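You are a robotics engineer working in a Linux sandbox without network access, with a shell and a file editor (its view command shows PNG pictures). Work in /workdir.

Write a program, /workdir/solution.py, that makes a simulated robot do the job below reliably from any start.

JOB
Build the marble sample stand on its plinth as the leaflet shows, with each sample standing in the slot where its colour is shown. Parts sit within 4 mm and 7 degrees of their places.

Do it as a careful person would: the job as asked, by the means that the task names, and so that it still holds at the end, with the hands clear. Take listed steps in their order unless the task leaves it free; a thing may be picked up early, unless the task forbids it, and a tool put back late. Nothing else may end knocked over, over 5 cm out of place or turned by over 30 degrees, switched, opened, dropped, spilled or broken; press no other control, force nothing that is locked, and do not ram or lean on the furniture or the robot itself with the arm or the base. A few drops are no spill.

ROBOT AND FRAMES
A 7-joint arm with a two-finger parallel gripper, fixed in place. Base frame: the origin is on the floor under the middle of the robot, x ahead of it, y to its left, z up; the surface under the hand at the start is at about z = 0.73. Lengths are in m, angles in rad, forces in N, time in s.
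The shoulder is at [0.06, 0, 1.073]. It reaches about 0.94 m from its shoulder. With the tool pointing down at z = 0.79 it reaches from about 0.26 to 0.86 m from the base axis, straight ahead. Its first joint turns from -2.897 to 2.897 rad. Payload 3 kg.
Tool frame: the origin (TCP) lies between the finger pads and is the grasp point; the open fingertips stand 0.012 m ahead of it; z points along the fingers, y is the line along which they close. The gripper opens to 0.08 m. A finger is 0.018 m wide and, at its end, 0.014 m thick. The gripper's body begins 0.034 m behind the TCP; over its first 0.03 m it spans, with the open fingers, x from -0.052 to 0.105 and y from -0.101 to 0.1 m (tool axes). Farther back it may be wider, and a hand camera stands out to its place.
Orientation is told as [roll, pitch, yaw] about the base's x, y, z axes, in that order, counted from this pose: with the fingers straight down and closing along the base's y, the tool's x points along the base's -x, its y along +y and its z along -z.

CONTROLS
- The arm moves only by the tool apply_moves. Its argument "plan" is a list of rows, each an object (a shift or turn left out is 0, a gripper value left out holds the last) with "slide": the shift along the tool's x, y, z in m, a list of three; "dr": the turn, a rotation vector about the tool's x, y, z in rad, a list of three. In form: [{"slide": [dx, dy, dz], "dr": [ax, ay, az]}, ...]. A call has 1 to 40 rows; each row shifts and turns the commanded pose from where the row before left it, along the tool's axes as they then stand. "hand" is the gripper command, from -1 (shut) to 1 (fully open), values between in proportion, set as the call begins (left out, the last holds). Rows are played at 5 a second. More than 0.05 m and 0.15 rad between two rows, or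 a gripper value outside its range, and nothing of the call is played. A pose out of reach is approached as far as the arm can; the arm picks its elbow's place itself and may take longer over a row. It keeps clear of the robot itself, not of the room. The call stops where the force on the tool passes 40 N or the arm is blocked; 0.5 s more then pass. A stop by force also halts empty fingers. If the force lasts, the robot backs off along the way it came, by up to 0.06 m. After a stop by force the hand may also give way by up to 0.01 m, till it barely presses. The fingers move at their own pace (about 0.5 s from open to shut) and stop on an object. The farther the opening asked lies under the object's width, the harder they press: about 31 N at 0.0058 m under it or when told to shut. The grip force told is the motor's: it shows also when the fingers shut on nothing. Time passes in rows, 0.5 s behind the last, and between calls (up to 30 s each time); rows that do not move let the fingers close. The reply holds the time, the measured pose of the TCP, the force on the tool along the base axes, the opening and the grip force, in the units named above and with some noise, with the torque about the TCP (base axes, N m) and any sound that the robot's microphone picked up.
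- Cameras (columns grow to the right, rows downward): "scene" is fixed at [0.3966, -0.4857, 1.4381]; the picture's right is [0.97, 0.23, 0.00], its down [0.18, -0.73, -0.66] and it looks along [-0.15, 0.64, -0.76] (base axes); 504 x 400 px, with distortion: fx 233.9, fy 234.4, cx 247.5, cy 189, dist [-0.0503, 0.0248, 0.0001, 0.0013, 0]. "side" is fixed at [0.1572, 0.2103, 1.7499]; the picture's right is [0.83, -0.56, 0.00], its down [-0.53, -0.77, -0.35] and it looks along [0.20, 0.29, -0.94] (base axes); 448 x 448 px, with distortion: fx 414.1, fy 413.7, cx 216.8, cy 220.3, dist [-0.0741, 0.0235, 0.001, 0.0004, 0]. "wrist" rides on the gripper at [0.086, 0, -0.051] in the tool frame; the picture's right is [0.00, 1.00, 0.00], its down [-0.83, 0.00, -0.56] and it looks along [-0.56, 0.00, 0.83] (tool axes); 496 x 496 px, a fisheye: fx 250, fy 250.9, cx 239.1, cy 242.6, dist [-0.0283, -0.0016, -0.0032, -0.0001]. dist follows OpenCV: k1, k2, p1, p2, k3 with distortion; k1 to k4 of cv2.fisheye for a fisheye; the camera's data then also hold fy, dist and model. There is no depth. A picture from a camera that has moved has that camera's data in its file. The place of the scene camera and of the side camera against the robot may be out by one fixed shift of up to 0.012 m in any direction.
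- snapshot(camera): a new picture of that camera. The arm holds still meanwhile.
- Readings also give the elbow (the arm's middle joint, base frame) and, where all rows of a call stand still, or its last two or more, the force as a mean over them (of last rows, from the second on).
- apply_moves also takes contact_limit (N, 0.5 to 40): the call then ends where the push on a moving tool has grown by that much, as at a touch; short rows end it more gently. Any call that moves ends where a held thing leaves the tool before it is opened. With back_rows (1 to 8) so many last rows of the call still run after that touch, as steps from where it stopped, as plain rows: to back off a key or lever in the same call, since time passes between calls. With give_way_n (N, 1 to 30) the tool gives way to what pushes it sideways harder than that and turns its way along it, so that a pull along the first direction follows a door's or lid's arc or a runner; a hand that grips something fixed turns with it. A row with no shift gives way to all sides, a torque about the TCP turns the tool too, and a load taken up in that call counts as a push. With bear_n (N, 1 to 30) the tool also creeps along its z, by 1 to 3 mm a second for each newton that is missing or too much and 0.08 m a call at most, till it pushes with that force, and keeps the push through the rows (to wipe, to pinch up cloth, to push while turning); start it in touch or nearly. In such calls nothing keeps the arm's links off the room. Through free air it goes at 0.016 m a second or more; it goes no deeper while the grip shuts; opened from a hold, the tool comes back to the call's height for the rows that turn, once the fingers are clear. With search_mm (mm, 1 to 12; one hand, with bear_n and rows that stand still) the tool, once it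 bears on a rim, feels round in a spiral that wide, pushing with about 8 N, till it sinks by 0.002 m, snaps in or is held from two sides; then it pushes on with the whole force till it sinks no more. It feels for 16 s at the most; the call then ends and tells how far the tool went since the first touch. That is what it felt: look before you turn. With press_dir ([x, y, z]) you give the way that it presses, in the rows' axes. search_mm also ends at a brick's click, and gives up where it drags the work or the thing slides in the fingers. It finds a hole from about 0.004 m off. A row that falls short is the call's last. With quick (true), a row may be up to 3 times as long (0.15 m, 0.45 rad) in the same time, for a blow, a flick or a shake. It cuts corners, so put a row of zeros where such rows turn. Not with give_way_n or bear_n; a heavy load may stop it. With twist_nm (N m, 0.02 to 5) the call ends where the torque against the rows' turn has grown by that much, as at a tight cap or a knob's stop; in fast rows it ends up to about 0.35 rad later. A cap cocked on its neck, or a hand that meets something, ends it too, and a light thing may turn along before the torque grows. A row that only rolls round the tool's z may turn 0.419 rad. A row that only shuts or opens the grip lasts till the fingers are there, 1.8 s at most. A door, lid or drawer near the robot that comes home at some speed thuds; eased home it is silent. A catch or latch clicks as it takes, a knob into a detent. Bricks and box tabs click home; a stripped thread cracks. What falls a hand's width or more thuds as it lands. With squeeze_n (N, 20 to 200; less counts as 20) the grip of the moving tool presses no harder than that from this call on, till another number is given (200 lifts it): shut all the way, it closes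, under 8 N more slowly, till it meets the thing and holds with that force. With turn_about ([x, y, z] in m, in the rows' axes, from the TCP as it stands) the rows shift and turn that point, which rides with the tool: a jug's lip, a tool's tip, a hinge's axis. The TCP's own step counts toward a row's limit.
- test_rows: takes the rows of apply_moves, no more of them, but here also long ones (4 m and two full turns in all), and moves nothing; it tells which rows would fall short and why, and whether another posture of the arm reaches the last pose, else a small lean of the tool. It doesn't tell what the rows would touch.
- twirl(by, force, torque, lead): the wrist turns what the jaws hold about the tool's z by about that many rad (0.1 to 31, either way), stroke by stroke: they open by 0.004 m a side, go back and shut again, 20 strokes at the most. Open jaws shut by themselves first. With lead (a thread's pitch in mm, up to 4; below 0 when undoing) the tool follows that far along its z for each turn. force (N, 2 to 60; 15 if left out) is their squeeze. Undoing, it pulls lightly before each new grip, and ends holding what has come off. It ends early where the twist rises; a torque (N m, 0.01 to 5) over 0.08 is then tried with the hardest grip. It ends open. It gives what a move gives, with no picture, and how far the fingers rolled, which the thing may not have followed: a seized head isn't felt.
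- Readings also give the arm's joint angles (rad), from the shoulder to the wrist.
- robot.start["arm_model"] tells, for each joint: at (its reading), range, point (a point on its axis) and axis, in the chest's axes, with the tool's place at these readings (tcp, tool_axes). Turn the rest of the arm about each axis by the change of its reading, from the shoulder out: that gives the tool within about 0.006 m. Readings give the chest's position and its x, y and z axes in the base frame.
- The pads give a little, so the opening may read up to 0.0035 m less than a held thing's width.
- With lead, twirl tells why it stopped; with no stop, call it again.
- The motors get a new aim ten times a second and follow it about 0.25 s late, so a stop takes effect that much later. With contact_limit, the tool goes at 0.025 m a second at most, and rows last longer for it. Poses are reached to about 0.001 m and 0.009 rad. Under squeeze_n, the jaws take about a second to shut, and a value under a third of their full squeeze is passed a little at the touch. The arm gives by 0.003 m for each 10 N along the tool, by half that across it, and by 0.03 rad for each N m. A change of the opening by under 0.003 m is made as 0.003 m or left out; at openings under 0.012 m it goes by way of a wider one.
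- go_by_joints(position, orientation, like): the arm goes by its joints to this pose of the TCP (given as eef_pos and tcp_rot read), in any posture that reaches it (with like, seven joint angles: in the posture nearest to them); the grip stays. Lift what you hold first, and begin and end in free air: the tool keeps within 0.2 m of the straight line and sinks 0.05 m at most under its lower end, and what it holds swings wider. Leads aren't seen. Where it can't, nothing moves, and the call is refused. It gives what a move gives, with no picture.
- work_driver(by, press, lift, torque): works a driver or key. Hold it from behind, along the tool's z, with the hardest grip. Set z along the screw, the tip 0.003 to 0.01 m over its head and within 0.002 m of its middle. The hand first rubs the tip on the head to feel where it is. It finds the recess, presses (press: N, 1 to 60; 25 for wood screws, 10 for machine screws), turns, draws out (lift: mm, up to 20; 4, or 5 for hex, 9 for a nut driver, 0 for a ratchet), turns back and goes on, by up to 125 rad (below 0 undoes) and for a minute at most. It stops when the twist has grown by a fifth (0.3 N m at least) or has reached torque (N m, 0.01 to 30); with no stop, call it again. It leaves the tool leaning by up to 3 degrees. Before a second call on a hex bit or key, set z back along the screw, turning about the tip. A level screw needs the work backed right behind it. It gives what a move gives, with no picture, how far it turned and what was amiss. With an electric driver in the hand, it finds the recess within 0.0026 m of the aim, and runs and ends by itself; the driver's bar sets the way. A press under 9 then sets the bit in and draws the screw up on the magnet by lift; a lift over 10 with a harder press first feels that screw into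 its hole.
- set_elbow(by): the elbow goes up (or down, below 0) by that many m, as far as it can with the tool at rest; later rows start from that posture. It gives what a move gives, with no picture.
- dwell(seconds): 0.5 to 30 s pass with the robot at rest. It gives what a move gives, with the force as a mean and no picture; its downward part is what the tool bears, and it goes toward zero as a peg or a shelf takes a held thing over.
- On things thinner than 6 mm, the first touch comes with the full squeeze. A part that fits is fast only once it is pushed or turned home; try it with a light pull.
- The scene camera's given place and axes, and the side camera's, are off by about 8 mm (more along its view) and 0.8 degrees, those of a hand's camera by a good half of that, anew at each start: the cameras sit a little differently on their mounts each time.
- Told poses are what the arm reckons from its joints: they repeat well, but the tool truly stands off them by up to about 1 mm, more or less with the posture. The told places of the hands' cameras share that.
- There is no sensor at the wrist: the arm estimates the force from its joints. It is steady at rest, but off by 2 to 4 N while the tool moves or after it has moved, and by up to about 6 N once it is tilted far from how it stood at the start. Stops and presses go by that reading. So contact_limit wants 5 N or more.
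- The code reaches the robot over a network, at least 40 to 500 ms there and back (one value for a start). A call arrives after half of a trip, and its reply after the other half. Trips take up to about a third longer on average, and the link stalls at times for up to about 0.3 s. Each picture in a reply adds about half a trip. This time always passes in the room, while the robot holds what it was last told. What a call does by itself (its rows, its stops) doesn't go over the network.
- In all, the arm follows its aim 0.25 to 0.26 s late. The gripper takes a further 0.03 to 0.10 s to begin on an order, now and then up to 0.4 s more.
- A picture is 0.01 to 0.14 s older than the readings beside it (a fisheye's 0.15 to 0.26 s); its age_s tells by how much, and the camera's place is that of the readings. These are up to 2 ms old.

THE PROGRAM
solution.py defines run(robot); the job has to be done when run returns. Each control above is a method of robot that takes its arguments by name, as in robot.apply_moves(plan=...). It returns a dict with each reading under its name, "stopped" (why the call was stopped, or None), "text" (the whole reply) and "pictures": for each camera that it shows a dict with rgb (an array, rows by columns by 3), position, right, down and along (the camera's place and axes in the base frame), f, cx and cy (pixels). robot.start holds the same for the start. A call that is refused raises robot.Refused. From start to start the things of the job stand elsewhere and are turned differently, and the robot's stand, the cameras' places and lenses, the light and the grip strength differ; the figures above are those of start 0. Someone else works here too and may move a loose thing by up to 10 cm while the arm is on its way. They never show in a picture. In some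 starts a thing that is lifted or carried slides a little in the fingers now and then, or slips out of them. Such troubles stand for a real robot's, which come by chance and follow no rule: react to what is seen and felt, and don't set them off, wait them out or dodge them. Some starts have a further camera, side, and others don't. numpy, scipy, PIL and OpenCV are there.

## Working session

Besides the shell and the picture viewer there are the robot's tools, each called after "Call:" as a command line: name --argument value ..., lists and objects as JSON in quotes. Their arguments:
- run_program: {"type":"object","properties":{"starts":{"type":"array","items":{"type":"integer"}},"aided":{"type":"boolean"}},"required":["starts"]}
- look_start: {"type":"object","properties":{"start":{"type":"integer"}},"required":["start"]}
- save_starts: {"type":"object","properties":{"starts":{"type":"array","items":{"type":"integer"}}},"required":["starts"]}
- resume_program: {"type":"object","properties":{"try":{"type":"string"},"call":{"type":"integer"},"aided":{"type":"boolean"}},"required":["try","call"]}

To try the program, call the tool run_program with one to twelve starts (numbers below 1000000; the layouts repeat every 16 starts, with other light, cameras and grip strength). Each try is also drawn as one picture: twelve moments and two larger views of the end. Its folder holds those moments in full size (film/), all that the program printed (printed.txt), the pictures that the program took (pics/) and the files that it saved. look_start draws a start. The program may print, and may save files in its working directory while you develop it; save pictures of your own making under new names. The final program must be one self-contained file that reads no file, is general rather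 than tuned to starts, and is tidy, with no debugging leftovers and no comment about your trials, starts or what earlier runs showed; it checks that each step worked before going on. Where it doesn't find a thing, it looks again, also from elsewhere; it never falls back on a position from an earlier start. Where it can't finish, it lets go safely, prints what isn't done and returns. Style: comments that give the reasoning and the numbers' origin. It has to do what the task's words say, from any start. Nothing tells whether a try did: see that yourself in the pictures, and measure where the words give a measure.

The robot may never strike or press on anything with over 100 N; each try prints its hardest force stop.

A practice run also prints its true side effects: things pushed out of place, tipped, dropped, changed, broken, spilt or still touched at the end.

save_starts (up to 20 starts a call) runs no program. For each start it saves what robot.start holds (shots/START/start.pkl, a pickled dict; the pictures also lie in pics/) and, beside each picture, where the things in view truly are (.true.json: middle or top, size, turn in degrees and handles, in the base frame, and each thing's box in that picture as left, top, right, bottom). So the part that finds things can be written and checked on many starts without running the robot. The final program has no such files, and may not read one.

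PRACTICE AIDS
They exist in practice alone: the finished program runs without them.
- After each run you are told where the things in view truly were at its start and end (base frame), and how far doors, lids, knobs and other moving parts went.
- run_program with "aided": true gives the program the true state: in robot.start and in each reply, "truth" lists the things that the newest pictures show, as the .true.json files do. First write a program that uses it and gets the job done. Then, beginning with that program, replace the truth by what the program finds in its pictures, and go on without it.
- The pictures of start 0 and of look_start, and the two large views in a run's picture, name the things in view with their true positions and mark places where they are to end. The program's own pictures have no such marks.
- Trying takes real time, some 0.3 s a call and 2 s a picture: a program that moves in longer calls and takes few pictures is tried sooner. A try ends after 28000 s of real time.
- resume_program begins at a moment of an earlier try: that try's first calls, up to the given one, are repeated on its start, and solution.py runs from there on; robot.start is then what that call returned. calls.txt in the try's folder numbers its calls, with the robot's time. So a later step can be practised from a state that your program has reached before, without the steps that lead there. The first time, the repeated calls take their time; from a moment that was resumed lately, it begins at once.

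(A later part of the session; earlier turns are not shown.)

```bash
cd /workdir && cat src/e_arm.py src/f_plan.py
```

```text
SHOULDER = np.array([0.06, 0.0, 1.073])
STILL = {"slide": [0.0, 0.0, 0.0]}


def tool_at(x=0.0, y=0.0, z=0.0, yaw=0.0, tilt=0.0, lean=0.0):
    """A tool pose in a part's frame (mm, degrees). With no yaw the camera is at the part's front.

    Tilt is about the line along which the fingers close, and lowers the camera; lean is across it.
    """
    return (shift(x * MM, y * MM, z * MM) @ turn(Z * (90 + yaw) * DEG) @ turn(X * lean * DEG)
            @ turn(-Y * tilt * DEG) @ DOWN)


def looking_at(x, y, z, away, yaw=0.0, slant=20.0):
    """The tool pose that shows a point of a part's frame from `away` mm, `slant` off the vertical.

    With the tool upright, what the hand leaves free of the picture is centred at 20 degrees.
    """
    pose = tool_at(yaw=yaw, tilt=slant - 20)
    ray = apply(turn(Z * yaw * DEG) @ turn(X * slant * DEG), -Z)
    return shift(*(np.array([x, y, z]) - away * ray) * MM - apply(pose, MOUNT[:3, 3])) @ pose


def over(tool, height):
    """A tool pose raised in the plane between the fingers, so that they pass a leaning part."""
    up = Z - tool[2, 1] * tool[:3, 1]
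    return shift(*up * height / up[2]) @ tool


def wrist(pose):
    """For a pose of the tool: the wrist's distance from the shoulder, and the last two joints.

    By the arm's model the wrist lies 0.21 m behind the TCP and 0.088 m off the tool's axis. The
    elbow is up, 0.327 m from the shoulder and 0.393 m from the wrist, 0.21 rad off the forearm.
    """
    shoulder = apply(inv(pose), SHOULDER)
    angle = bearing_of(shoulder)
    out = apply(pose, np.array([0.088 * np.cos(angle), 0.088 * np.sin(angle), -0.21])) - SHOULDER
    stretch, level_out = np.linalg.norm(out), np.linalg.norm(out[:2])
    cosine = (stretch ** 2 + 0.393 ** 2 - 0.327 ** 2) / (2 * 0.393 * stretch)
    forearm = np.arctan2(-out[2], level_out) + 0.21 + np.arccos(np.clip(cosine, -1, 1))
    bend = np.arctan2(-pose[2, 2], pose[:2, 2] @ out[:2] / level_out) - forearm
    return stretch, bend, wrap(np.pi / 4 - angle) - np.pi / 4


def reachable(pose, reach=0.70, fold=0.2):
    """The arm stretches to 0.719 m. The wrist bends to -0.57 and turns from -3.65 to 2.08 rad."""
    stretch, bend, angle = wrist(pose)
    return (fold < stretch < reach and bend > -0.5 and -3.5 < angle < 1.95
            and np.linalg.norm(pose[:2, 3] - SHOULDER[:2]) > 0.24)


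def between(a, b, spacing=0.045, swing=0.13):
    """Poses from a to b in a straight line, turning the way round that the last joint allows."""
    def split(pose):
        z, w = Rotation.from_matrix((pose @ DOWN)[:3, :3]).as_quat()[2:]
        bearing = bearing_of(pose[:3, 3] - SHOULDER) + np.pi / 4
        yaw = bearing + wrap(2 * np.arctan2(z, w) - bearing)
        return np.r_[pose[:3, 3], as_six(turn(-Z * yaw) @ pose @ DOWN)[3:], yaw]

    first, change = split(a), split(b) - split(a)
    count = int(np.ceil(max(np.linalg.norm(change[:3]) / spacing,
                            (np.linalg.norm(change[3:6]) + abs(change[6])) / swing, 1e-6)))
    sevens = first + change * np.linspace(0, 1, count + 1)[1:, None]
    return [shift(*s[:3]) @ turn(Z * s[6]) @ turn(s[3:6]) @ DOWN for s in sevens]


class Arm:
    """Moves the tool to poses in the base frame and takes pictures with the wrist camera."""

    def __init__(self, robot):
        self.robot = robot
        self.mount, self.mount_error, self.told_mounts = MOUNT, np.eye(4), []
        # The told places of tool and camera disagree by up to 1 mm, though they are one body.
        # All is measured with the camera, so the tool's pose is counted from the camera's.
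        self.to_camera = np.eye(4)
        self.take(robot.start)
        self.aim, self.landings, self.cramped = self.reading, 0, False

    def take(self, reply):
        turned = np.eye(4)
        turned[:3, :3] = Rotation.from_euler("xyz", reply["tcp_rot"]).as_matrix()
        self.reading = shift(*reply["eef_pos"]) @ turned @ DOWN
        self.width, self.force = reply["grip_width"], np.array(reply["ft_force"])
        self.stopped, self.joints = reply["stopped"], reply["joint angles"]

    def call(self, control, **arguments):
        try:
            self.take(control(**arguments))
        except self.robot.Refused as refusal:
            self.aim, self.landings = self.reading, 0
            raise Trouble(f"the robot refused a move ({refusal})") from refusal

    @property
    def pose(self):
        return self.reading @ self.to_camera

    @property
    def target(self):
        return self.aim @ self.to_camera

    def look(self, picture=None):
        picture = picture or self.robot.snapshot(camera="wrist")["pictures"]["wrist"]
        view = View(picture, self.width, self.mount_error, self.mount)
        self.to_camera = inv(self.reading) @ view.hand
        self.told_mounts.append(apply(inv(self.reading), view.told[:3, 3]))
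        return view

    def fix_mount(self):
        """Takes the camera's told place on the hand from all pictures so far."""
        self.remount(np.mean(self.told_mounts, 0) - self.mount[:3, 3])

    def remount(self, offset):
        self.mount, self.to_camera = shift(*offset) @ self.mount, self.to_camera @ shift(*-offset)

    def play(self, poses, rest=0, **options):
        """Runs through poses, one a row, and then rests for some rows. False if it was stopped."""
        rows, begin = [], self.aim
        for pose in poses:
            pose = pose @ inv(self.to_camera)
            six = as_six(inv(self.aim) @ pose)
            rows.append({"slide": six[:3].tolist(), "dr": six[3:].tolist()})
            self.aim = pose
        rows += [STILL] * rest
        for first in range(0, len(rows), 40):
            self.call(self.robot.apply_moves, plan=rows[first:first + 40], **options)
            if self.stopped:
                break
        # Rows add to the commanded pose, which is never told. After a long way or a stop, the
        # reading is the best guess of it; over short ways the readings' scatter is averaged out.
        far = np.linalg.norm(as_six(inv(begin) @ self.aim) * [1, 1, 1, 0.2, 0.2, 0.2]) > 0.03
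        self.landings = 0 if far or self.stopped else min(self.landings + 1, 2)
        self.miss = as_six(inv(self.aim) @ self.reading)
        self.aim = step(as_six(self.aim @ step(self.miss / (self.landings + 1))))
        return not self.stopped

    def line(self, targets, **pace):
        poses = [self.target]
        for target in targets:
            # The arm follows 0.25 s late, so a pause at each corner keeps it from being cut.
            poses += [poses[-1]] * (len(poses) > 1) + between(poses[-1], target, **pace)
        return poses[1:]

    def go(self, *targets, rest=2, spacing=0.045, **options):
        """Goes through free air."""
        if not self.play(self.line(targets, spacing=spacing), rest, **options):
            raise Trouble(f"the arm was stopped on its way ({self.stopped})")
        if np.linalg.norm(self.miss[:3]) > 6 * MM or np.linalg.norm(self.miss[3:]) > 3 * DEG:
            self.cramped = True
            raise Trouble("the arm fell short of its aim")

    def unwind(self):
        """Takes the arm back to its first posture if it has worked itself into a joint's end, or
        its elbow round to the side. Such a move may sink by 0.05 m, so it is made 0.4 m up."""
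        if self.cramped or abs(self.joints[2]) > 1.3:
            start, self.cramped = self.robot.start, False
            with suppress(Trouble):
                if self.play(self.line([raised(self.pose, max(1.13 - self.pose[2, 3], 0))])):
                    self.call(self.robot.go_by_joints, position=[*start["eef_pos"][:2], 1.13],
                              orientation=list(start["tcp_rot"]), like=list(start["joint angles"]))
            self.aim, self.landings = self.reading, 0

    def settle(self, target):
        """Goes to a pose close by. Joints at rest stick, so a small detour sets them all moving."""
        detour = shift(2 * MM, 2 * MM, 5 * MM) @ target @ turn(np.full(3, 0.015))
        if not self.play(self.line([detour, target]), 4):
            raise Trouble(f"the arm was stopped on its way ({self.stopped})")

    def feel(self, *legs, limit=7.0):
        """Creeps through (pose, metres a row) legs until something is touched. True if it was."""
        poses = [self.target]
        for target, spacing in legs:
            poses += between(poses[-1], target, spacing, 10 * spacing)
        return not self.play(poses[1:], contact_limit=limit)

    def bear(self, poses, rest=0, **options):
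        """Runs through poses while the tool presses down with 8 N, which may take it lower."""
        self.play(poses, rest, bear_n=8, press_dir=(-self.reading[2, :3]).tolist(), **options)
        self.aim, self.landings = self.reading, 0

    def open(self, width):
        self.play([], 1, hand=float(np.clip(width / 0.04 - 1, -1, 1)))


class Part:
    """A thing on the table.

    looks: the test for its colour.  base: the holder or plinth that it stands in, if any.
    seats: for a part of the stand, the things that carry it there, each with its place on them.
    lost: whether its pose is only the last one known.
    """

    def __init__(self, name, shape, pose, looks, base=None):
        self.name, self.shape, self.pose, self.looks, self.base = name, shape, pose, looks, base
        self.seats, self.lost, self.failed_grips = [], False, []
        self.home = (base, inv(base.pose) @ pose) if base else None

    def middle(self):
        return apply(self.pose, self.shape.centre)

    def rests_on(self, part):
        return any(host is part for host, _ in self.seats)

    def goal(self):
        """Its place in the stand: in one seat, or across two."""
        places = [host.pose @ seat for host, seat in self.seats]
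        if len(places) == 1:
            return places[0]
        left, right = (place[:3, 3] for place in places)
        across = right - left
        return (shift(*(left + right) / 2) @ turn(Z * bearing_of(across))
                @ turn(-Y * np.arcsin(across[2] / np.linalg.norm(across))))

    def misses(self, pose):
        """How far the corners of its foot are from their places, along the stand's axes."""
        return apply(inv(self.goal()) @ pose, CORNERS[self.shape]) - CORNERS[self.shape]

    def stands_at(self, place, pose):
        """Whether pose is at a place, with some of the 4 mm and 7 degrees allowed to spare."""
        error, corners = inv(place) @ pose, CORNERS[self.shape]
        return (np.linalg.norm(apply(error, corners) - corners, axis=1).max() < 3.3 * MM
                and np.linalg.norm(as_six(error)[3:]) < 5 * DEG)


def posed(parts):
    return [(part.shape, part.pose) for part in parts]


# How far each part sinks from the first touch of its seat to the floor.
SINK = {CHEEK: CHEEK_DEPTH * MM, SAMPLE: SAMPLE_DEPTH * MM, RAIL: (12 + RAIL_NOTCH) * MM,
        HEADER: (174 - FORK[1] + HEADER_NOTCH) * MM}
# The poses, counted from its place, through which a part goes in. The first is 3 mm over the rim.
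# A cheek is seen end on, which tells least where it is along its slot. So its heel goes in first,
# 2.5 mm short of the slot's end, is pushed back to that end, and then its toe is lowered.
HEEL_DOWN = shift(y=56 * MM) @ turn(-X * 3 * DEG) @ shift(y=-56 * MM)
WAYS_IN = {shape: [shift(z=sink + 3 * MM)] for shape, sink in SINK.items()}
WAYS_IN[CHEEK] = [shift(0, y * MM, (CHEEK_DEPTH + z) * MM) @ lean for y, z, lean in (
    (-2.5, 3, HEEL_DOWN), (-2.5, -3, HEEL_DOWN), (1.5, -3, HEEL_DOWN), (1.2, -4, HERE))]
# The far end of a rail or the header is hidden by the hand. So it is laid on the back rims of its
# seats and drawn forward under light pressure: each end drops in as it comes over its seat.
NOTCH = {RAIL: RAIL_NOTCH * MM, HEADER: HEADER_NOTCH * MM}
SWEEP = ((0, 2), (1.5, 1.5), (1.5, -1.2), (-2, -2.5), (1, -3.5), (0, -4.5))
WAYS_IN.update({shape: WAYS_IN[shape] + [shift(0, y * MM, SINK[shape] - notch + z * MM)
                                         for y, z in SWEEP] for shape, notch in NOTCH.items()})
# The corners that must pass the rims of the seat.
CORNERS = {CHEEK: lattice([-6, 6], [-56, 56], [0]) * MM,
           SAMPLE: lattice([-25, 25], [-6, 6], [0]) * MM,
           RAIL: lattice([-CHEEK_X, CHEEK_X], [0], [-24]) * MM,
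           HEADER: lattice([-CHEEK_X, CHEEK_X], [0], [0]) * MM}


def resting(shape, *turns):
    """Poses of a shape laid over the origin: upright, and turned by (axis, degrees) from that."""
    poses = [turn(axis * degrees * DEG) @ shift(*-shape.centre)
             for axis, degrees in ((X, 0), *turns)]
    return [raised(pose, -apply(pose, shape.skin)[:, 2].min()) for pose in poses]


# The ways in which a part can rest. One grip turns each into an earlier one.
ABOUT_X, ABOUT_Y = ((X, 90), (X, -90)), ((Y, 90), (Y, -90))
RESTS = {SAMPLE: resting(SAMPLE, *ABOUT_X), CHEEK: resting(CHEEK, (X, -90), *ABOUT_Y),
         RAIL: resting(RAIL, *ABOUT_Y, *ABOUT_X, (X, 180)),
         HEADER: resting(HEADER, *ABOUT_Y, *ABOUT_X)}
# The turns that leave a part's outline the same.
HALF_TURN = turn(Z * np.pi)
TWINS = {CHEEK: [HERE], HEADER: [HERE, HALF_TURN], RAIL: [HERE, HALF_TURN],
         SAMPLE: [shift(*SAMPLE.centre) @ flip @ turn(Y * angle) @ shift(*-SAMPLE.centre)
                  for flip in (HERE, HALF_TURN) for angle in all_round(360, 90)]}


class Grip:
    """One way to hold a part; figures in mm and degrees.

    tool: the tool's pose in the part's frame.  width: the part's thickness between the pads.
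    cost: lower is better.  spare: the room beside each pad as the fingers come down.
    rock: how the part is tipped in its holder's play as it is taken.
    short: how far over the floor of its seat it is let go.
    """

    def __init__(self, tool, width, cost, spare=6.0, rock=0.0, short=0.0):
        self.tool, self.width, self.cost = tool, width * MM, cost
        self.short, self.opening = short * MM, (width + 2 * spare) * MM
        self.rock = shift(z=6 * MM) @ turn(X * rock * DEG) @ shift(z=-6 * MM)
        self.taking = self.rock @ tool
        self.release = self.width + 6 * MM

    def suits(self, pose):
        """A slot's play lets a part be tipped up to 7 degrees off the upright, and no farther."""
        return self.rock[2, 1] == 0 or (pose @ self.rock)[2, 2] > np.cos(7 * DEG)


def tip_depth(tilt):
    """How far the lowest corner of a fingertip, 18 mm wide and 12 mm ahead, lies under the TCP."""
    return 12 * np.cos(tilt * DEG) + 9 * abs(np.sin(tilt * DEG))


def cheek_grips():
    # By its faces at the upper step, near its centre of mass, tilted to pass in front of the post.
    return [Grip(tool_at(0, y, z, tilt=tilt), 12, (abs(tilt - 30) + abs(y - 2) + z - 70) / 10)
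            for tilt in (25, 30, 35, 40, 45) for y in (2, -4) for z in (70, 76)]


def rail_grips():
    # Across its width, with the fingertips 4 mm off the table.
    return [Grip(tool_at(x, 0, tip_depth(tilt) - 20, yaw, tilt), 28,
                 abs(x) / 20 + abs(tilt) / 8 + (6 - spare) / 2, spare)
            for x in (0, -15, 15, -31, 31, -50, 50, -70, 70) for yaw in (-90, 90)
            for tilt in (0, 12, -12, 24, -24) for spare in (6, 3)]


def header_grips():
    # By its faces. Held nearer to the camera's end, that end shows in the picture. It can be
    # tipped forward in the rack's slot, which keeps the hand off what stands behind it.
    return [Grip(tool_at(side * x, 0, z, side * 90, tilt), 6,
                 abs(x - 45) / 25 + abs(tilt) / 15 + rock / 3 + (z - 36) / 6,
                 max(6, 3 + 0.75 * rock), rock)
            for side in (1, -1) for x in (45, 65, 80, 25, 0, -25, -45, -65, -80) for z in (36, 42)
            for tilt in (0, 10, 15, 20, 30, -15, -30) for rock in (0, 3, 6, 11, 16)]


def sample_grips():
    # By its narrow sides. A finger doesn't fit between two samples in the stand, so the last of a
    # row is held by its top 7 mm and let go in the slot, with the fingers just over its neighbours.
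    grips = []
    for tilt in (0, 10, 20, 25, 30, 35, 40):
        ahead = np.clip(12 * np.sin(tilt * DEG) - 9 * np.cos(tilt * DEG), -3, 3) if tilt else 0
        for depth, short in ((20, 0), (15, 0), (7, 8.3)):
            tool = tool_at(0, -ahead * bool(short), 50 + tip_depth(tilt) - depth, 0, tilt)
            cost = short + tilt / 10 if short else abs(tilt - 10) / 15 + (20 - depth) / 5
            grips.append(Grip(tool, 50, cost, 5, short=short))
    return grips


# The grips that put a part into the stand.
GRIPS = {CHEEK: cheek_grips(), RAIL: rail_grips(), HEADER: header_grips(), SAMPLE: sample_grips()}
# Where else a part can be pinched: the axis that the fingers close along, its width there, and
# spots in its middle plane, those near its centre of mass first.
RAIL_SPOTS = lattice([0, -31, 31, -62, 62, -90, 90, -104, 104], [0], [-12])
PINCHES = {
    SAMPLE: [(Y, 12, lattice([0, -12, 12], [0], [37, 25, 13])),
             (X, 50, lattice([0], [0], [25, 33, 41, 12])),
             (Z, 50, lattice([0, -13, 13], [0], [25]))],
    CHEEK: [(X, 12, [(0, 10, 68), (0, -35, 28), (0, 0, 15), (0, 40, 15), (0, 46, 140)]),
            (Y, 64.5, [(0, 23.75, 68)]), (Y, 20, [(0, 46, 110), (0, 46, 140)])],
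    RAIL: [(Y, 28, RAIL_SPOTS), (Z, 24, RAIL_SPOTS)],
    HEADER: [(Y, 6, lattice([0, -45, 45, -88, 88], [0], [34, 12])),
             (Z, 46, lattice([0, -45, 45, -88, 88], [0], [23]))]}


def pinches(shape, pose):
    """Grips on a part in any pose, to move it to a better place. The fingertips pass a spot by
    10 mm if there is room, and a hand tilted by about 45 degrees can give it a quarter turn."""
    grips = []
    for axis, width, spots in PINCHES[shape]:
        for closing in (pose[:3, :3] @ axis, pose[:3, :3] @ -axis):
            if abs(closing[2]) > 0.65:
                continue
            down = (closing[2] * closing - Z) / np.sqrt(1 - closing[2] ** 2)
            hand = np.eye(4)
            hand[:3, :3] = np.c_[np.cross(closing, down), closing, down]
            for k, spot in enumerate(np.array(spots) * MM):
                hand[:3, 3] = apply(pose, spot)
                for tilt, past, spare in lattice([0, -20, 20, -40, 40, -45, 45, -50, 50],
                                                 [10, 4.5, 2], [6, 3]):
                    tool = hand @ shift(z=(past - tip_depth(tilt)) * MM) @ turn(Y * tilt * DEG)
                    cost = k / 5 + abs(tilt) / 20 + (10 - past) / 3 + (6 - spare) / 2
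                    grips.append(Grip(inv(pose) @ tool, width, cost + 3 * abs(closing[2]), spare))
    return grips


BODY_SKIN = skin(np.r_[HAND_BODY, HAND_CAMERA], 6 * MM)
LIFT = 0.04     # the hand comes down this far to take a part, and goes up as far on leaving it


def strain(tool):
    """A cost for poses near the limits of the arm; infinite beyond them."""
    if tool[2, 2] > -0.5 or not (reachable(tool, 0.713) and reachable(over(tool, LIFT), 0.713)):
        return np.inf
    stretch, bend, angle = wrist(tool)
    return ((max(stretch - 0.66, 0) / 0.02) ** 2 + max(0.35 - stretch, 0) / 0.04
            + max(-bend, 0) * 4 + max(abs(angle + np.pi / 4) - 1.8, 0) * 2)


@cache
def finger_skin(opening):
    return skin(fingers(opening), 5 * MM)


class Space:
    """The room that the table and some things, given as (shape, pose), leave for the hand."""

    FAR = 0.03      # as good as any greater distance

    def __init__(self, things, table):
        self.things, self.table = things, table
        corners = np.reshape([apply(pose, shape.corners) for shape, pose in things], (-1, 8, 3))
        self.low, self.high = corners.min(1) - self.FAR, corners.max(1) + self.FAR

    def gap(self, points):
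        """The least distance of points from anything."""
        least = min(self.FAR, points[:, 2].min() - self.table)
        points = points[points[:, 2] < self.high[:, 2].max(initial=0)]
        near = (self.low < points.max(0, initial=-9)) & (self.high > points.min(0, initial=9))
        for shape, pose in compress(self.things, near.all(1)):
            local = apply(inv(pose), points)
            local = local[((local > shape.bounds[:, 0] - least)
                           & (local < shape.bounds[:, 1] + least)).all(1)]
            if least > 0 and len(local):
                least = min(least, distance(shape.solids, local).min())
        return least

    def room(self, tool, opening, load=None, need=-np.inf):
        """How near the hand, and what it holds, comes to things. Fingers may come nearer."""
        least = self.gap(apply(tool, finger_skin(round(opening, 4)))) + 3.5 * MM
        if least > need:
            body = BODY_SKIN if load is None else np.r_[BODY_SKIN, load]
            least = min(least, self.gap(apply(tool, body)))
        return least

    def admits(self, tool, opening):
        """Whether the open hand can come straight down to tool."""
        return all(self.room(over(tool, up), opening, need=4 * MM) > 4 * MM
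                   for up in (0, 0.015, LIFT))

    def beside(self, shape, pose):
        return Space(self.things + [(shape, pose)], self.table)

    def route(self, start, target, opening, load=None):
        """Up, across and down to target, 15 mm clear of things and no higher than need be."""
        def free(a, b, need):
            return all(reachable(pose, 0.715) and self.room(pose, opening, load) > need
                       for pose in between(a, b, 0.02, 0.1))

        ends = [self.room(end, opening, load) for end in (start, target)]
        if ends[0] < 3 * MM and reachable(raised(start, 0.02), 0.715):
            # In or close to a seat, nothing may move sideways.
            return [raised(start, 0.02)] + self.route(raised(start, 0.02), target, opening, load)
        if ends[0] > 15 * MM and free(start, target, 15 * MM):
            return [target]
        ends = [np.clip(end - MM, MM, 4 * MM) for end in ends]
        top = max(start[2, 3], target[2, 3])
        # At the edges of its reach the arm can't rise without making for the middle of it.
        for up, back in sorted(lattice(np.arange(0, 0.25, 0.03), [0, 0.04, 0.08, 0.14]), key=sum):
            via = []
            for end in (start, target):
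                inward = np.r_[SHOULDER[:2] - end[:2, 3], 0]
                inward *= np.sign(np.linalg.norm(inward) - 0.45) / np.linalg.norm(inward)
                via.append(shift(*inward * back) @ raised(end, top + up - end[2, 3]))
            if (free(via[0], via[0], 15 * MM) and free(via[0], via[1], 15 * MM)
                    and free(start, via[0], ends[0]) and free(via[1], target, ends[1])):
                return via + [target]
        raise Trouble("there is no free way for the hand")

    def moves(self, part, poses, grips, places):
        """Yields (pose, grip, place) for the ways to bring a part to a place, best first.

        The places are all the same way up. Several poses are twins of one another.
        """
        def leaving(grip, place):
            return raised(place, grip.short) @ grip.tool

        options, bare = [], Space([], self.table)
        for grip in grips:
            if places and leaving(grip, places[0])[2, 2] < -0.5:
                cost = grip.cost + (strain(leaving(grip, places[0])) if len(places) == 1 else 0)
                failed = sum(np.allclose(g.tool, grip.tool, atol=0.02) for g in part.failed_grips)
                options += [(cost + failed + strain(pose @ grip.taking), pose, grip)
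                            for pose in poses if grip.suits(pose)]
        for cost, pose, grip in sorted(options, key=lambda option: option[0]):
            if cost == np.inf or not bare.admits(leaving(grip, places[0]), grip.release):
                continue
            if self.beside(part.shape, pose @ grip.rock).admits(pose @ grip.taking, grip.opening):
                for place in self.ways_down(part, grip.tool, grip.release, places, grip.short):
                    yield pose, grip, place

    def ways_down(self, part, tool, opening, places, short=0.0):
        """Yields the places where a part can be let go, those that suit the arm best first."""
        tools = [raised(place, short) @ tool for place in places]
        for cost, k in sorted((strain(tool), k) for k, tool in enumerate(tools)):
            if cost < np.inf and self.beside(part.shape, places[k]).admits(tools[k], opening):
                yield places[k]

    def way_out(self, part, toward):
        """How to draw a part into the open: the pose of shut fingers on it, and a level shift.

        The best way gains most room round the part, and leads toward a point of the free table.
        The part may graze things by 3 mm, since that only turns it.
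        """
        shape, back = part.shape, inv(part.pose)
        above = apply(part.pose, shape.core.mean(0)) + 0.2 * Z
        top = above - Z * entry(shape.solids, apply(back, above), -back[None, :3, 2])
        points, floating = apply(raised(part.pose, 3 * MM), shape.skin), Space(self.things, 0)
        lengths, ways = np.arange(0, 0.13, 0.01), []
        for aside in all_round(181, 15) - np.pi / 2:
            steps = np.outer(lengths, apply(turn(Z * (bearing_of(toward - top) + aside)), X))
            gaps = np.array([floating.gap(points + at) for at in steps])
            gains = gaps - gaps[0] + lengths * (np.cos(aside) - 0.5) / 4
            gains *= np.minimum.accumulate(gaps) > -3 * MM
            ways.append((gains.max(), steps[:gains.argmax() + 1]))
        tools = [shift(*top) @ tool_at(0, 0, tip_depth(tilt), yaw, tilt)
                 for tilt in (0, 20, 40) for yaw in range(0, 360, 30)]
        tools.sort(key=lambda tool: strain(tool) + 10 * tool[2, 2])
        for gain, steps in sorted(ways, key=lambda way: -way[0]):
            for tool in tools if gain > 5 * MM else ():
                if all(strain(shift(*at) @ tool) < 6 and self.admits(shift(*at) @ tool, MM)
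                       for at in steps):
                    return tool, shift(*steps[-1])
        raise Trouble("there is no room to grip it")
```

```bash
cd /workdir && cat src/g_bench.py
```

```text
# Views in the plinth's frame, as arguments of looking_at. The first three show the whole bench;
# the next five ring the plinth for the calibration; the rest are for what has not been found.
OVERVIEWS = [(0, 0, 0, 440, 0, 28), (-280, 30, 0, 440, 10, 28), (280, -40, 0, 440, -20, 28)]
RING = [(0, 0, 0, 300, -75, 15), (0, 0, 0, 280, -30, 40), (0, -60, 0, 260, 0, 8),
        (0, 0, 0, 280, 30, 40), (0, 0, 0, 300, 75, 15)]
FURTHER = [(300, 60, 0, 380, 10, 35), (250, -150, 0, 380, -50, 10), (0, 120, 0, 400, 0, 40),
           (-330, 0, 0, 380, 40, 25), (-150, -150, 0, 400, 0, 10)]
# Views round a spot: distance, yaw and slant. The first three that can be reached are used.
AROUND = [(320, 0, 30), (320, 70, 28), (320, -70, 28), (320, 0, 5), (340, 35, 40), (340, -35, 40),
          (400, 0, 45)]
INSPECTION = [(0, 0, 70, 300, 0, 42), (0, 0, 70, 300, -40, 35), (0, 0, 70, 300, 40, 35),
              (0, 0, 70, 280, 0, 15)]


class Bench:
    """What stands on the table: finds it all, and keeps track of it."""

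    def __init__(self, arm):
        self.arm, self.table = arm, 0.73
        self.plinth, self.holder, self.things, self.parts = None, None, [], []
        self.hold = None

    def others(self, *but):
        """The things on the table, without the one in the hand."""
        return [t for t in self.things if t not in but and not (self.hold and t is self.hold.part)]

    def standing(self, *but):
        return posed(self.others(*but))

    def space(self, *but):
        return Space(self.standing(*but), self.table)

    def group(self, base):
        return [base] + [thing for thing in self.things if thing.base is base]

    def look(self, picture=None):
        view = self.arm.look(picture)
        ahead = view.camera[:3, 3] + 0.2 * view.camera[:3, 2]
        view.table = table_tone(view, np.r_[ahead[:2], self.table])
        return view

    def look_from(self, spots, frame):
        """Takes pictures from over all that the kit holds: its tallest part stands 0.18 m high."""
        views = []
        for pose in (frame @ looking_at(*spot) for spot in spots):
            if reachable(pose):
                self.arm.go(pose, rest=3)
                views.append(self.look())
        return views

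    def find_plinth(self, picture):
        """Finds the plinth roughly: from where the hand starts, or else from both sides of that."""
        start, body = self.arm.pose, [(PLINTH, HERE)]
        probes = pattern(body, GREEN_STONE)
        for swing in (0, 25, -25, 50, -50):
            if swing:
                self.arm.go(turn(Z * swing * DEG) @ raised(start, 0.08), rest=3)
            view = self.look(None if swing else picture)
            middle = np.r_[self.arm.pose[:2, 3], self.table + 22 * MM]
            # Only the slots tell its front from its back.
            fits = [Fit([view], placed(body, pose), pose, loose(20, 8, 0.01, 5),
                        span=loose(20, 0, 0, 6))
                    for _, guess in candidates([view], middle, 0.6, probes, all_round(180, 6), 2)
                    for pose in (guess, guess @ turn(Z * np.pi))]
            note("plinth", [round(fit.support, 2) for fit in fits])
            best = max(fits, key=lambda fit: fit.support, default=None)
            if best and best.support > 0.75:
                return raised(level(best.pose), middle[2] - best.pose[2, 3])
        raise Trouble("the plinth was not found")

    def find_kit(self, views):
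        """The rack, the cheeks' holder, the leaflet and both rails."""
        def fits(name, body, probes, height, yaws, need, count=1):
            middle = np.r_[self.plinth.pose[:2, 3], self.table + height * MM]
            poses = []
            for fit in find(views, body, probes, middle, 0.65, yaws + heading(self.plinth.pose)):
                note("kit", name, fit.score, fit.support, fit.merit, six(fit.pose))
                taken = Space([(body[0][0], pose) for pose in poses], 0)
                if fit.merit > need and taken.gap(apply(fit.pose, body[0][0].core)) > 0:
                    poses.append(fit.pose)
            if len(poses) < count:
                raise Trouble(f"the {name} was not found")
            return poses[:count]

        # Rack, holder and leaflet are set out for whoever faces the plinth.
        facing = all_round(124, 4) - 60 * DEG
        rail = [(RAIL, HERE)]
        return (fits("rack", FULL_RACK, RACK_PATTERN, 18, facing, 0.45)
                + fits("cheeks' holder", FULL_HOLDER, pattern(FULL_HOLDER[1:], DARK_WOOD), 24,
                       facing, 0.45)
                + fits("leaflet", [(LEAFLET, SHEET)], LEAFLET_PATTERN, 3, facing, 0.55)
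                + fits("rail", rail, pattern(rail, PALE_WOOD), 24, all_round(180, 4), 0.6, 2))

    def survey(self, picture):
        rough = self.find_plinth(picture)
        views = self.look_from(OVERVIEWS, rough)
        self.arm.mount_error, pose = calibrate(views + self.look_from(RING, rough), rough)
        self.arm.fix_mount()
        self.table = pose[2, 3] - 22 * MM
        self.plinth = Part("plinth", PLINTH, pose, GREEN_STONE)
        try:
            self.list_parts(views, *self.find_kit(views))
        except Trouble as trouble:
            print(f"Looking again, since {trouble}.")
            views = self.look_from(FURTHER + OVERVIEWS, pose)
            self.list_parts(views, *self.find_kit(views))

    def list_parts(self, views, rack, holder, leaflet, *rails):
        """Reads the leaflet's colours, and lists the parts in the order of the leaflet's steps."""
        rack, holder = Part("rack", RACK, rack, BARE), Part("holder", CHEEK_HOLDER, holder, BARE)
        leaflet = Part("leaflet", LEAFLET, leaflet @ SHEET, anything)
        shown = [colour_at(views, apply(leaflet.pose, SWATCH + (x * MM, 0, z * MM)))
                 for x, z in SHOWN]
        found = [colour_at(views, apply(rack.pose @ inner, SAMPLE_TOP)) for inner in SAMPLES_HELD]
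        order, margin = match_colours(shown, found)
        note("colours", order, margin)
        # The likest two of nine well-told colours differ by 0.15 on this scale.
        if margin < 0.04:
            raise Trouble("the samples' colours could not be told apart")

        cheeks, parts = [], []
        for name, side, inner in zip(("left cheek", "right cheek"), (-1, 1), CHEEKS_HELD):
            cheeks.append(Part(name, CHEEK, holder.pose @ inner, DARK_WOOD, holder))
            cheeks[-1].seats = [(self.plinth, shift(side * CHEEK_X * MM, CHEEK_Y * MM,
                                                    -CHEEK_DEPTH * MM))]
        # The rails go in before the header, which would stand in the hand's way.
        for name, pose, (y, floor) in zip(("front rail", "back rail"), rails, SEATS):
            parts.append(Part(name, RAIL, pose, PALE_WOOD))
            parts[-1].seats = [(cheek, shift(0, y * MM, (floor - RAIL_NOTCH + 24) * MM))
                               for cheek in cheeks]
        parts.append(Part("header", HEADER, rack.pose @ HEADER_HELD, GREEN_PAINT, rack))
        parts[-1].seats = [(cheek, shift(0, FORK[0] * MM, (FORK[1] - HEADER_NOTCH) * MM))
                           for cheek in cheeks]
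        # The outer samples of a row go first, while there is room for a finger on both sides.
        rows = (("front", self.plinth, FRONT_Y), ("middle", parts[0], 0), ("back", parts[1], 0))
        for row, (name, host, y) in enumerate(rows):
            for column, side in ((0, "left"), (2, "right"), (1, "centre")):
                k = order[3 * row + column]
                # Its sides are darker than its top, from which the colour was taken.
                looks = like(found[k] - (0, 0, 0.25), (0.08, 0.08, 0.3))
                parts.append(Part(f"{side} sample of the {name} row", SAMPLE,
                                  rack.pose @ SAMPLES_HELD[k], looks, rack))
                parts[-1].seats = [(host, shift((column - 1) * PITCH * MM, y * MM,
                                                -SAMPLE_DEPTH * MM))]
        self.holder, self.parts = holder, cheeks + parts
        self.things = [self.plinth, rack, holder, leaflet] + self.parts

    def follow(self, view, base, held=()):
        """Refits a base and all that stands in it as one body. False if it isn't where it was.

        This also takes out the arm's own error of about 1 mm, which changes with its posture.
        """
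        group = self.group(base)
        fit = Fit([view], posed(group), base.pose, loose(2, 1.5, 0.3, 0.7),
                  self.standing(*group) + list(held), loose(2.5, 1.5, 0, 0))
        note("follow", base.name, fit.six / loose(1, 1, 1, 1), fit.support, fit.merit, round(fit.count))
        if fit.merit < 0.4:
            return False
        for thing in group:
            thing.pose = fit.move @ thing.pose
        return True

    def relocate(self, view, base, held=()):
        """Looks for a base that has been moved, with all that stands in it."""
        group, frame = self.group(base), level(base.pose)
        body = [(thing.shape, inv(frame) @ thing.pose) for thing in group]
        probes = [probe for thing, member in zip(group, body) if thing.looks is not BARE
                  for probe in pattern([member], thing.looks)]
        yaws = heading(frame) + all_round(124, 4) - 60 * DEG
        fits = find([view], body, probes, frame[:3, 3], 0.15, yaws, held) if probes else []
        note("relocate", base.name, [(round(fit.merit, 2), six(fit.move)) for fit in fits[:2]])
        if fits and fits[0].merit > 0.5:
            for thing in group:
                thing.pose = fits[0].move @ thing.pose

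    def refit(self, views, part, pose, sigma, span=None, start=(0,) * 6, held=()):
        """Fits one part. sigma and span count about its middle, along and across the level."""
        flat = pose[:3, np.abs(pose[2, :2]).argmin()]
        frame = shift(*apply(pose, part.shape.centre)) @ turn(Z * bearing_of(flat))
        fit = Fit(views, [(part.shape, pose)], frame, sigma, self.standing(part) + list(held), span,
                  start)
        fit.pose = fit.move @ pose
        note("refit", part.name, fit.six / loose(1, 1, 1, 1), fit.support, fit.merit, round(fit.count))
        return fit

    def colour_shows(self, view, part, pose):
        """How well the part's colour shows where it would be at pose, from 0 to 1."""
        points = apply(pose, part.shape.core)
        points = points[view.open_to(points, self.standing(part))]
        return part.looks(tones_at(view, points)).mean() if len(points) > 4 else 0

    def confirm(self, view, part):
        """Whether a part shows in its seat, by its edges and its colour. It may be stuck higher."""
        fit = self.refit([view], part, part.goal(), loose(0.8, 3, 1, 0.7), loose(0, 4.5, 0, 0),
                         np.r_[3 * MM * Z, 0, 0, 0])
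        colour = self.colour_shows(view, part, fit.pose)
        note("confirm", part.name, fit.merit, colour, part.misses(fit.pose).mean(0) * 1000)
        if fit.merit > 0.45 and colour > 0.2 and part.stands_at(part.goal(), fit.pose):
            self.seat(part, fit.pose)
            return True
        return False

    def seat(self, part, pose):
        """Notes a part as built in. It rests on its seat's floor, somewhere within the play."""
        x, y, _, _, _, yaw = as_six(inv(part.goal()) @ pose)
        part.pose = part.goal() @ shift(*np.clip([x, y], -MM, MM)) @ turn(Z * yaw)
        part.base, part.lost = self.plinth, False

    def guesses(self, clues, part, radius):
        """Poses that a lost part may have."""
        middle, centre = np.r_[part.middle()[:2], self.table], shift(*part.shape.centre)
        poses = Hunt(clues, part.shape, middle, radius).poses(RESTS[part.shape])
        # Only its slots tell which side of a rail is up, and only its notches the header's foot.
        rolls = all_round(360, {RAIL: 90, HEADER: 180}.get(part.shape, 360))
        rolls = [centre @ turn(X * roll) @ inv(centre) for roll in rolls]
        return [pose @ roll for pose in poses for roll in rolls][:12]

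    def spot(self, views, part, radius):
        """Looks for a lost part in any pose, within radius of the last one known. True if found."""
        clues = [Clues(view, part, self.others(part), self.table) for view in views]
        home = part.home and part.home[0].pose @ part.home[1]
        best, found, space = 0.25, None, self.space(part)
        known = [part.pose, part.goal()] + [home] * bool(part.home)
        # The hunt goes by chance, so it is repeated while no clear match has come up.
        for _ in views:
            for guess in known + self.guesses(clues, part, radius):
                fit = self.refit(views, part, guess, loose(5, 5, 4, 4), loose(3, 0, 0, 2))
                colour = np.mean([clue.colour(apply(fit.pose, part.shape.core)) for clue in clues])
                note("spot", part.name, fit.merit, colour, six(fit.pose), space.gap(apply(fit.pose, part.shape.skin)) * 1000) if fit.merit * colour > 0.1 else None
                # It has to rest on something.
                if (fit.merit > 0.4 and space.gap(apply(fit.pose, part.shape.skin)) < 5 * MM
                        and fit.merit * max(colour, 0) ** 0.5 > best):
                    best, found = fit.merit * colour ** 0.5, fit
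            if found and found.merit > 0.68:
                break
            known = [found.pose] if found else []
        note("best", setattr(self, "best", best))
        if found is None:
            return False
        # Of poses that look alike, it has the one that it takes the least turn to get into.
        part.pose = max((found.pose @ twin for twin in TWINS[part.shape]),
                        key=lambda pose: np.trace(inv(part.pose) @ pose))
        part.base, part.lost = None, False
        if part.stands_at(part.goal(), part.pose):
            self.seat(part, part.pose)
        elif part.home and part.stands_at(home, part.pose):
            part.pose, part.base = home, part.home[0]
        note("found", part.name, best, found.merit, part.base and part.base.name, six(part.pose), part.middle() * 1000)
        return True

    def free_places(self, part, rest):
        """Places for a part on the table in front of the plinth, 30 mm clear of all else."""
        if part.shape is HEADER and abs(rest[2, 0]) > 0.9:
            # On its end the header stands only in a slot: those of the cheeks' holder are free.
            return [self.holder.pose @ slot @ turn(Z * yaw * DEG) @ rest
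                    for slot in CHEEKS_HELD for yaw in (90, -90)]
        frame = raised(level(self.plinth.pose), self.table - self.plinth.pose[2, 3])
        space = Space(self.standing(part), 0)
        places = [shift(x * MM, y * MM) @ turn(Z * yaw) @ rest for y in (-160, -220, -280)
                  for x in (0, -100, 100, -200, 200, -300, 300) for yaw in all_round(360, 45)]
        # The table ends about 0.4 m in front of the plinth's middle.
        return [frame @ place for place in places
                if apply(place, part.shape.corners)[:, 1].min() > -0.34
                and space.gap(apply(frame @ place, part.shape.skin)) >= Space.FAR]

    def moves(self, part, pose, ranks):
        """Yields (pose, grip, place, rank): into the stand (rank -1), then to the ranked rests."""
        space, shape = self.space(part), part.shape
        twins = [pose, pose @ HALF_TURN] if shape is RAIL else [pose]
        for move in space.moves(part, twins, GRIPS[shape], [part.goal()]):
            yield (*move, -1)
        for rank, rest in enumerate(RESTS[shape][:ranks]):
            grips = pinches(shape, pose) + pinches(shape, rest) + GRIPS[shape]
            for move in islice(space.moves(part, [pose], grips, self.free_places(part, rest)), 24):
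                yield (*move, rank)

    def plan(self, part):
        """The grip for a part, if any, and a place on the table if it can't go straight in.

        A place will do only if the part can be brought on from there, by ever better ways of
        resting, into the stand.
        """
        dead_ends = set()

        def first_move(start, ranks):
            for pose, grip, place, rank in self.moves(part, start, ranks):
                if rank < 0:
                    return pose, grip, None
                if place.tobytes() not in dead_ends and first_move(place, rank):
                    return pose, grip, place
                dead_ends.add(place.tobytes())
            return None

        move = first_move(part.pose, len(RESTS[part.shape]))
        part.pose, grip, place = move or (part.pose, None, None)
        return grip, place
```

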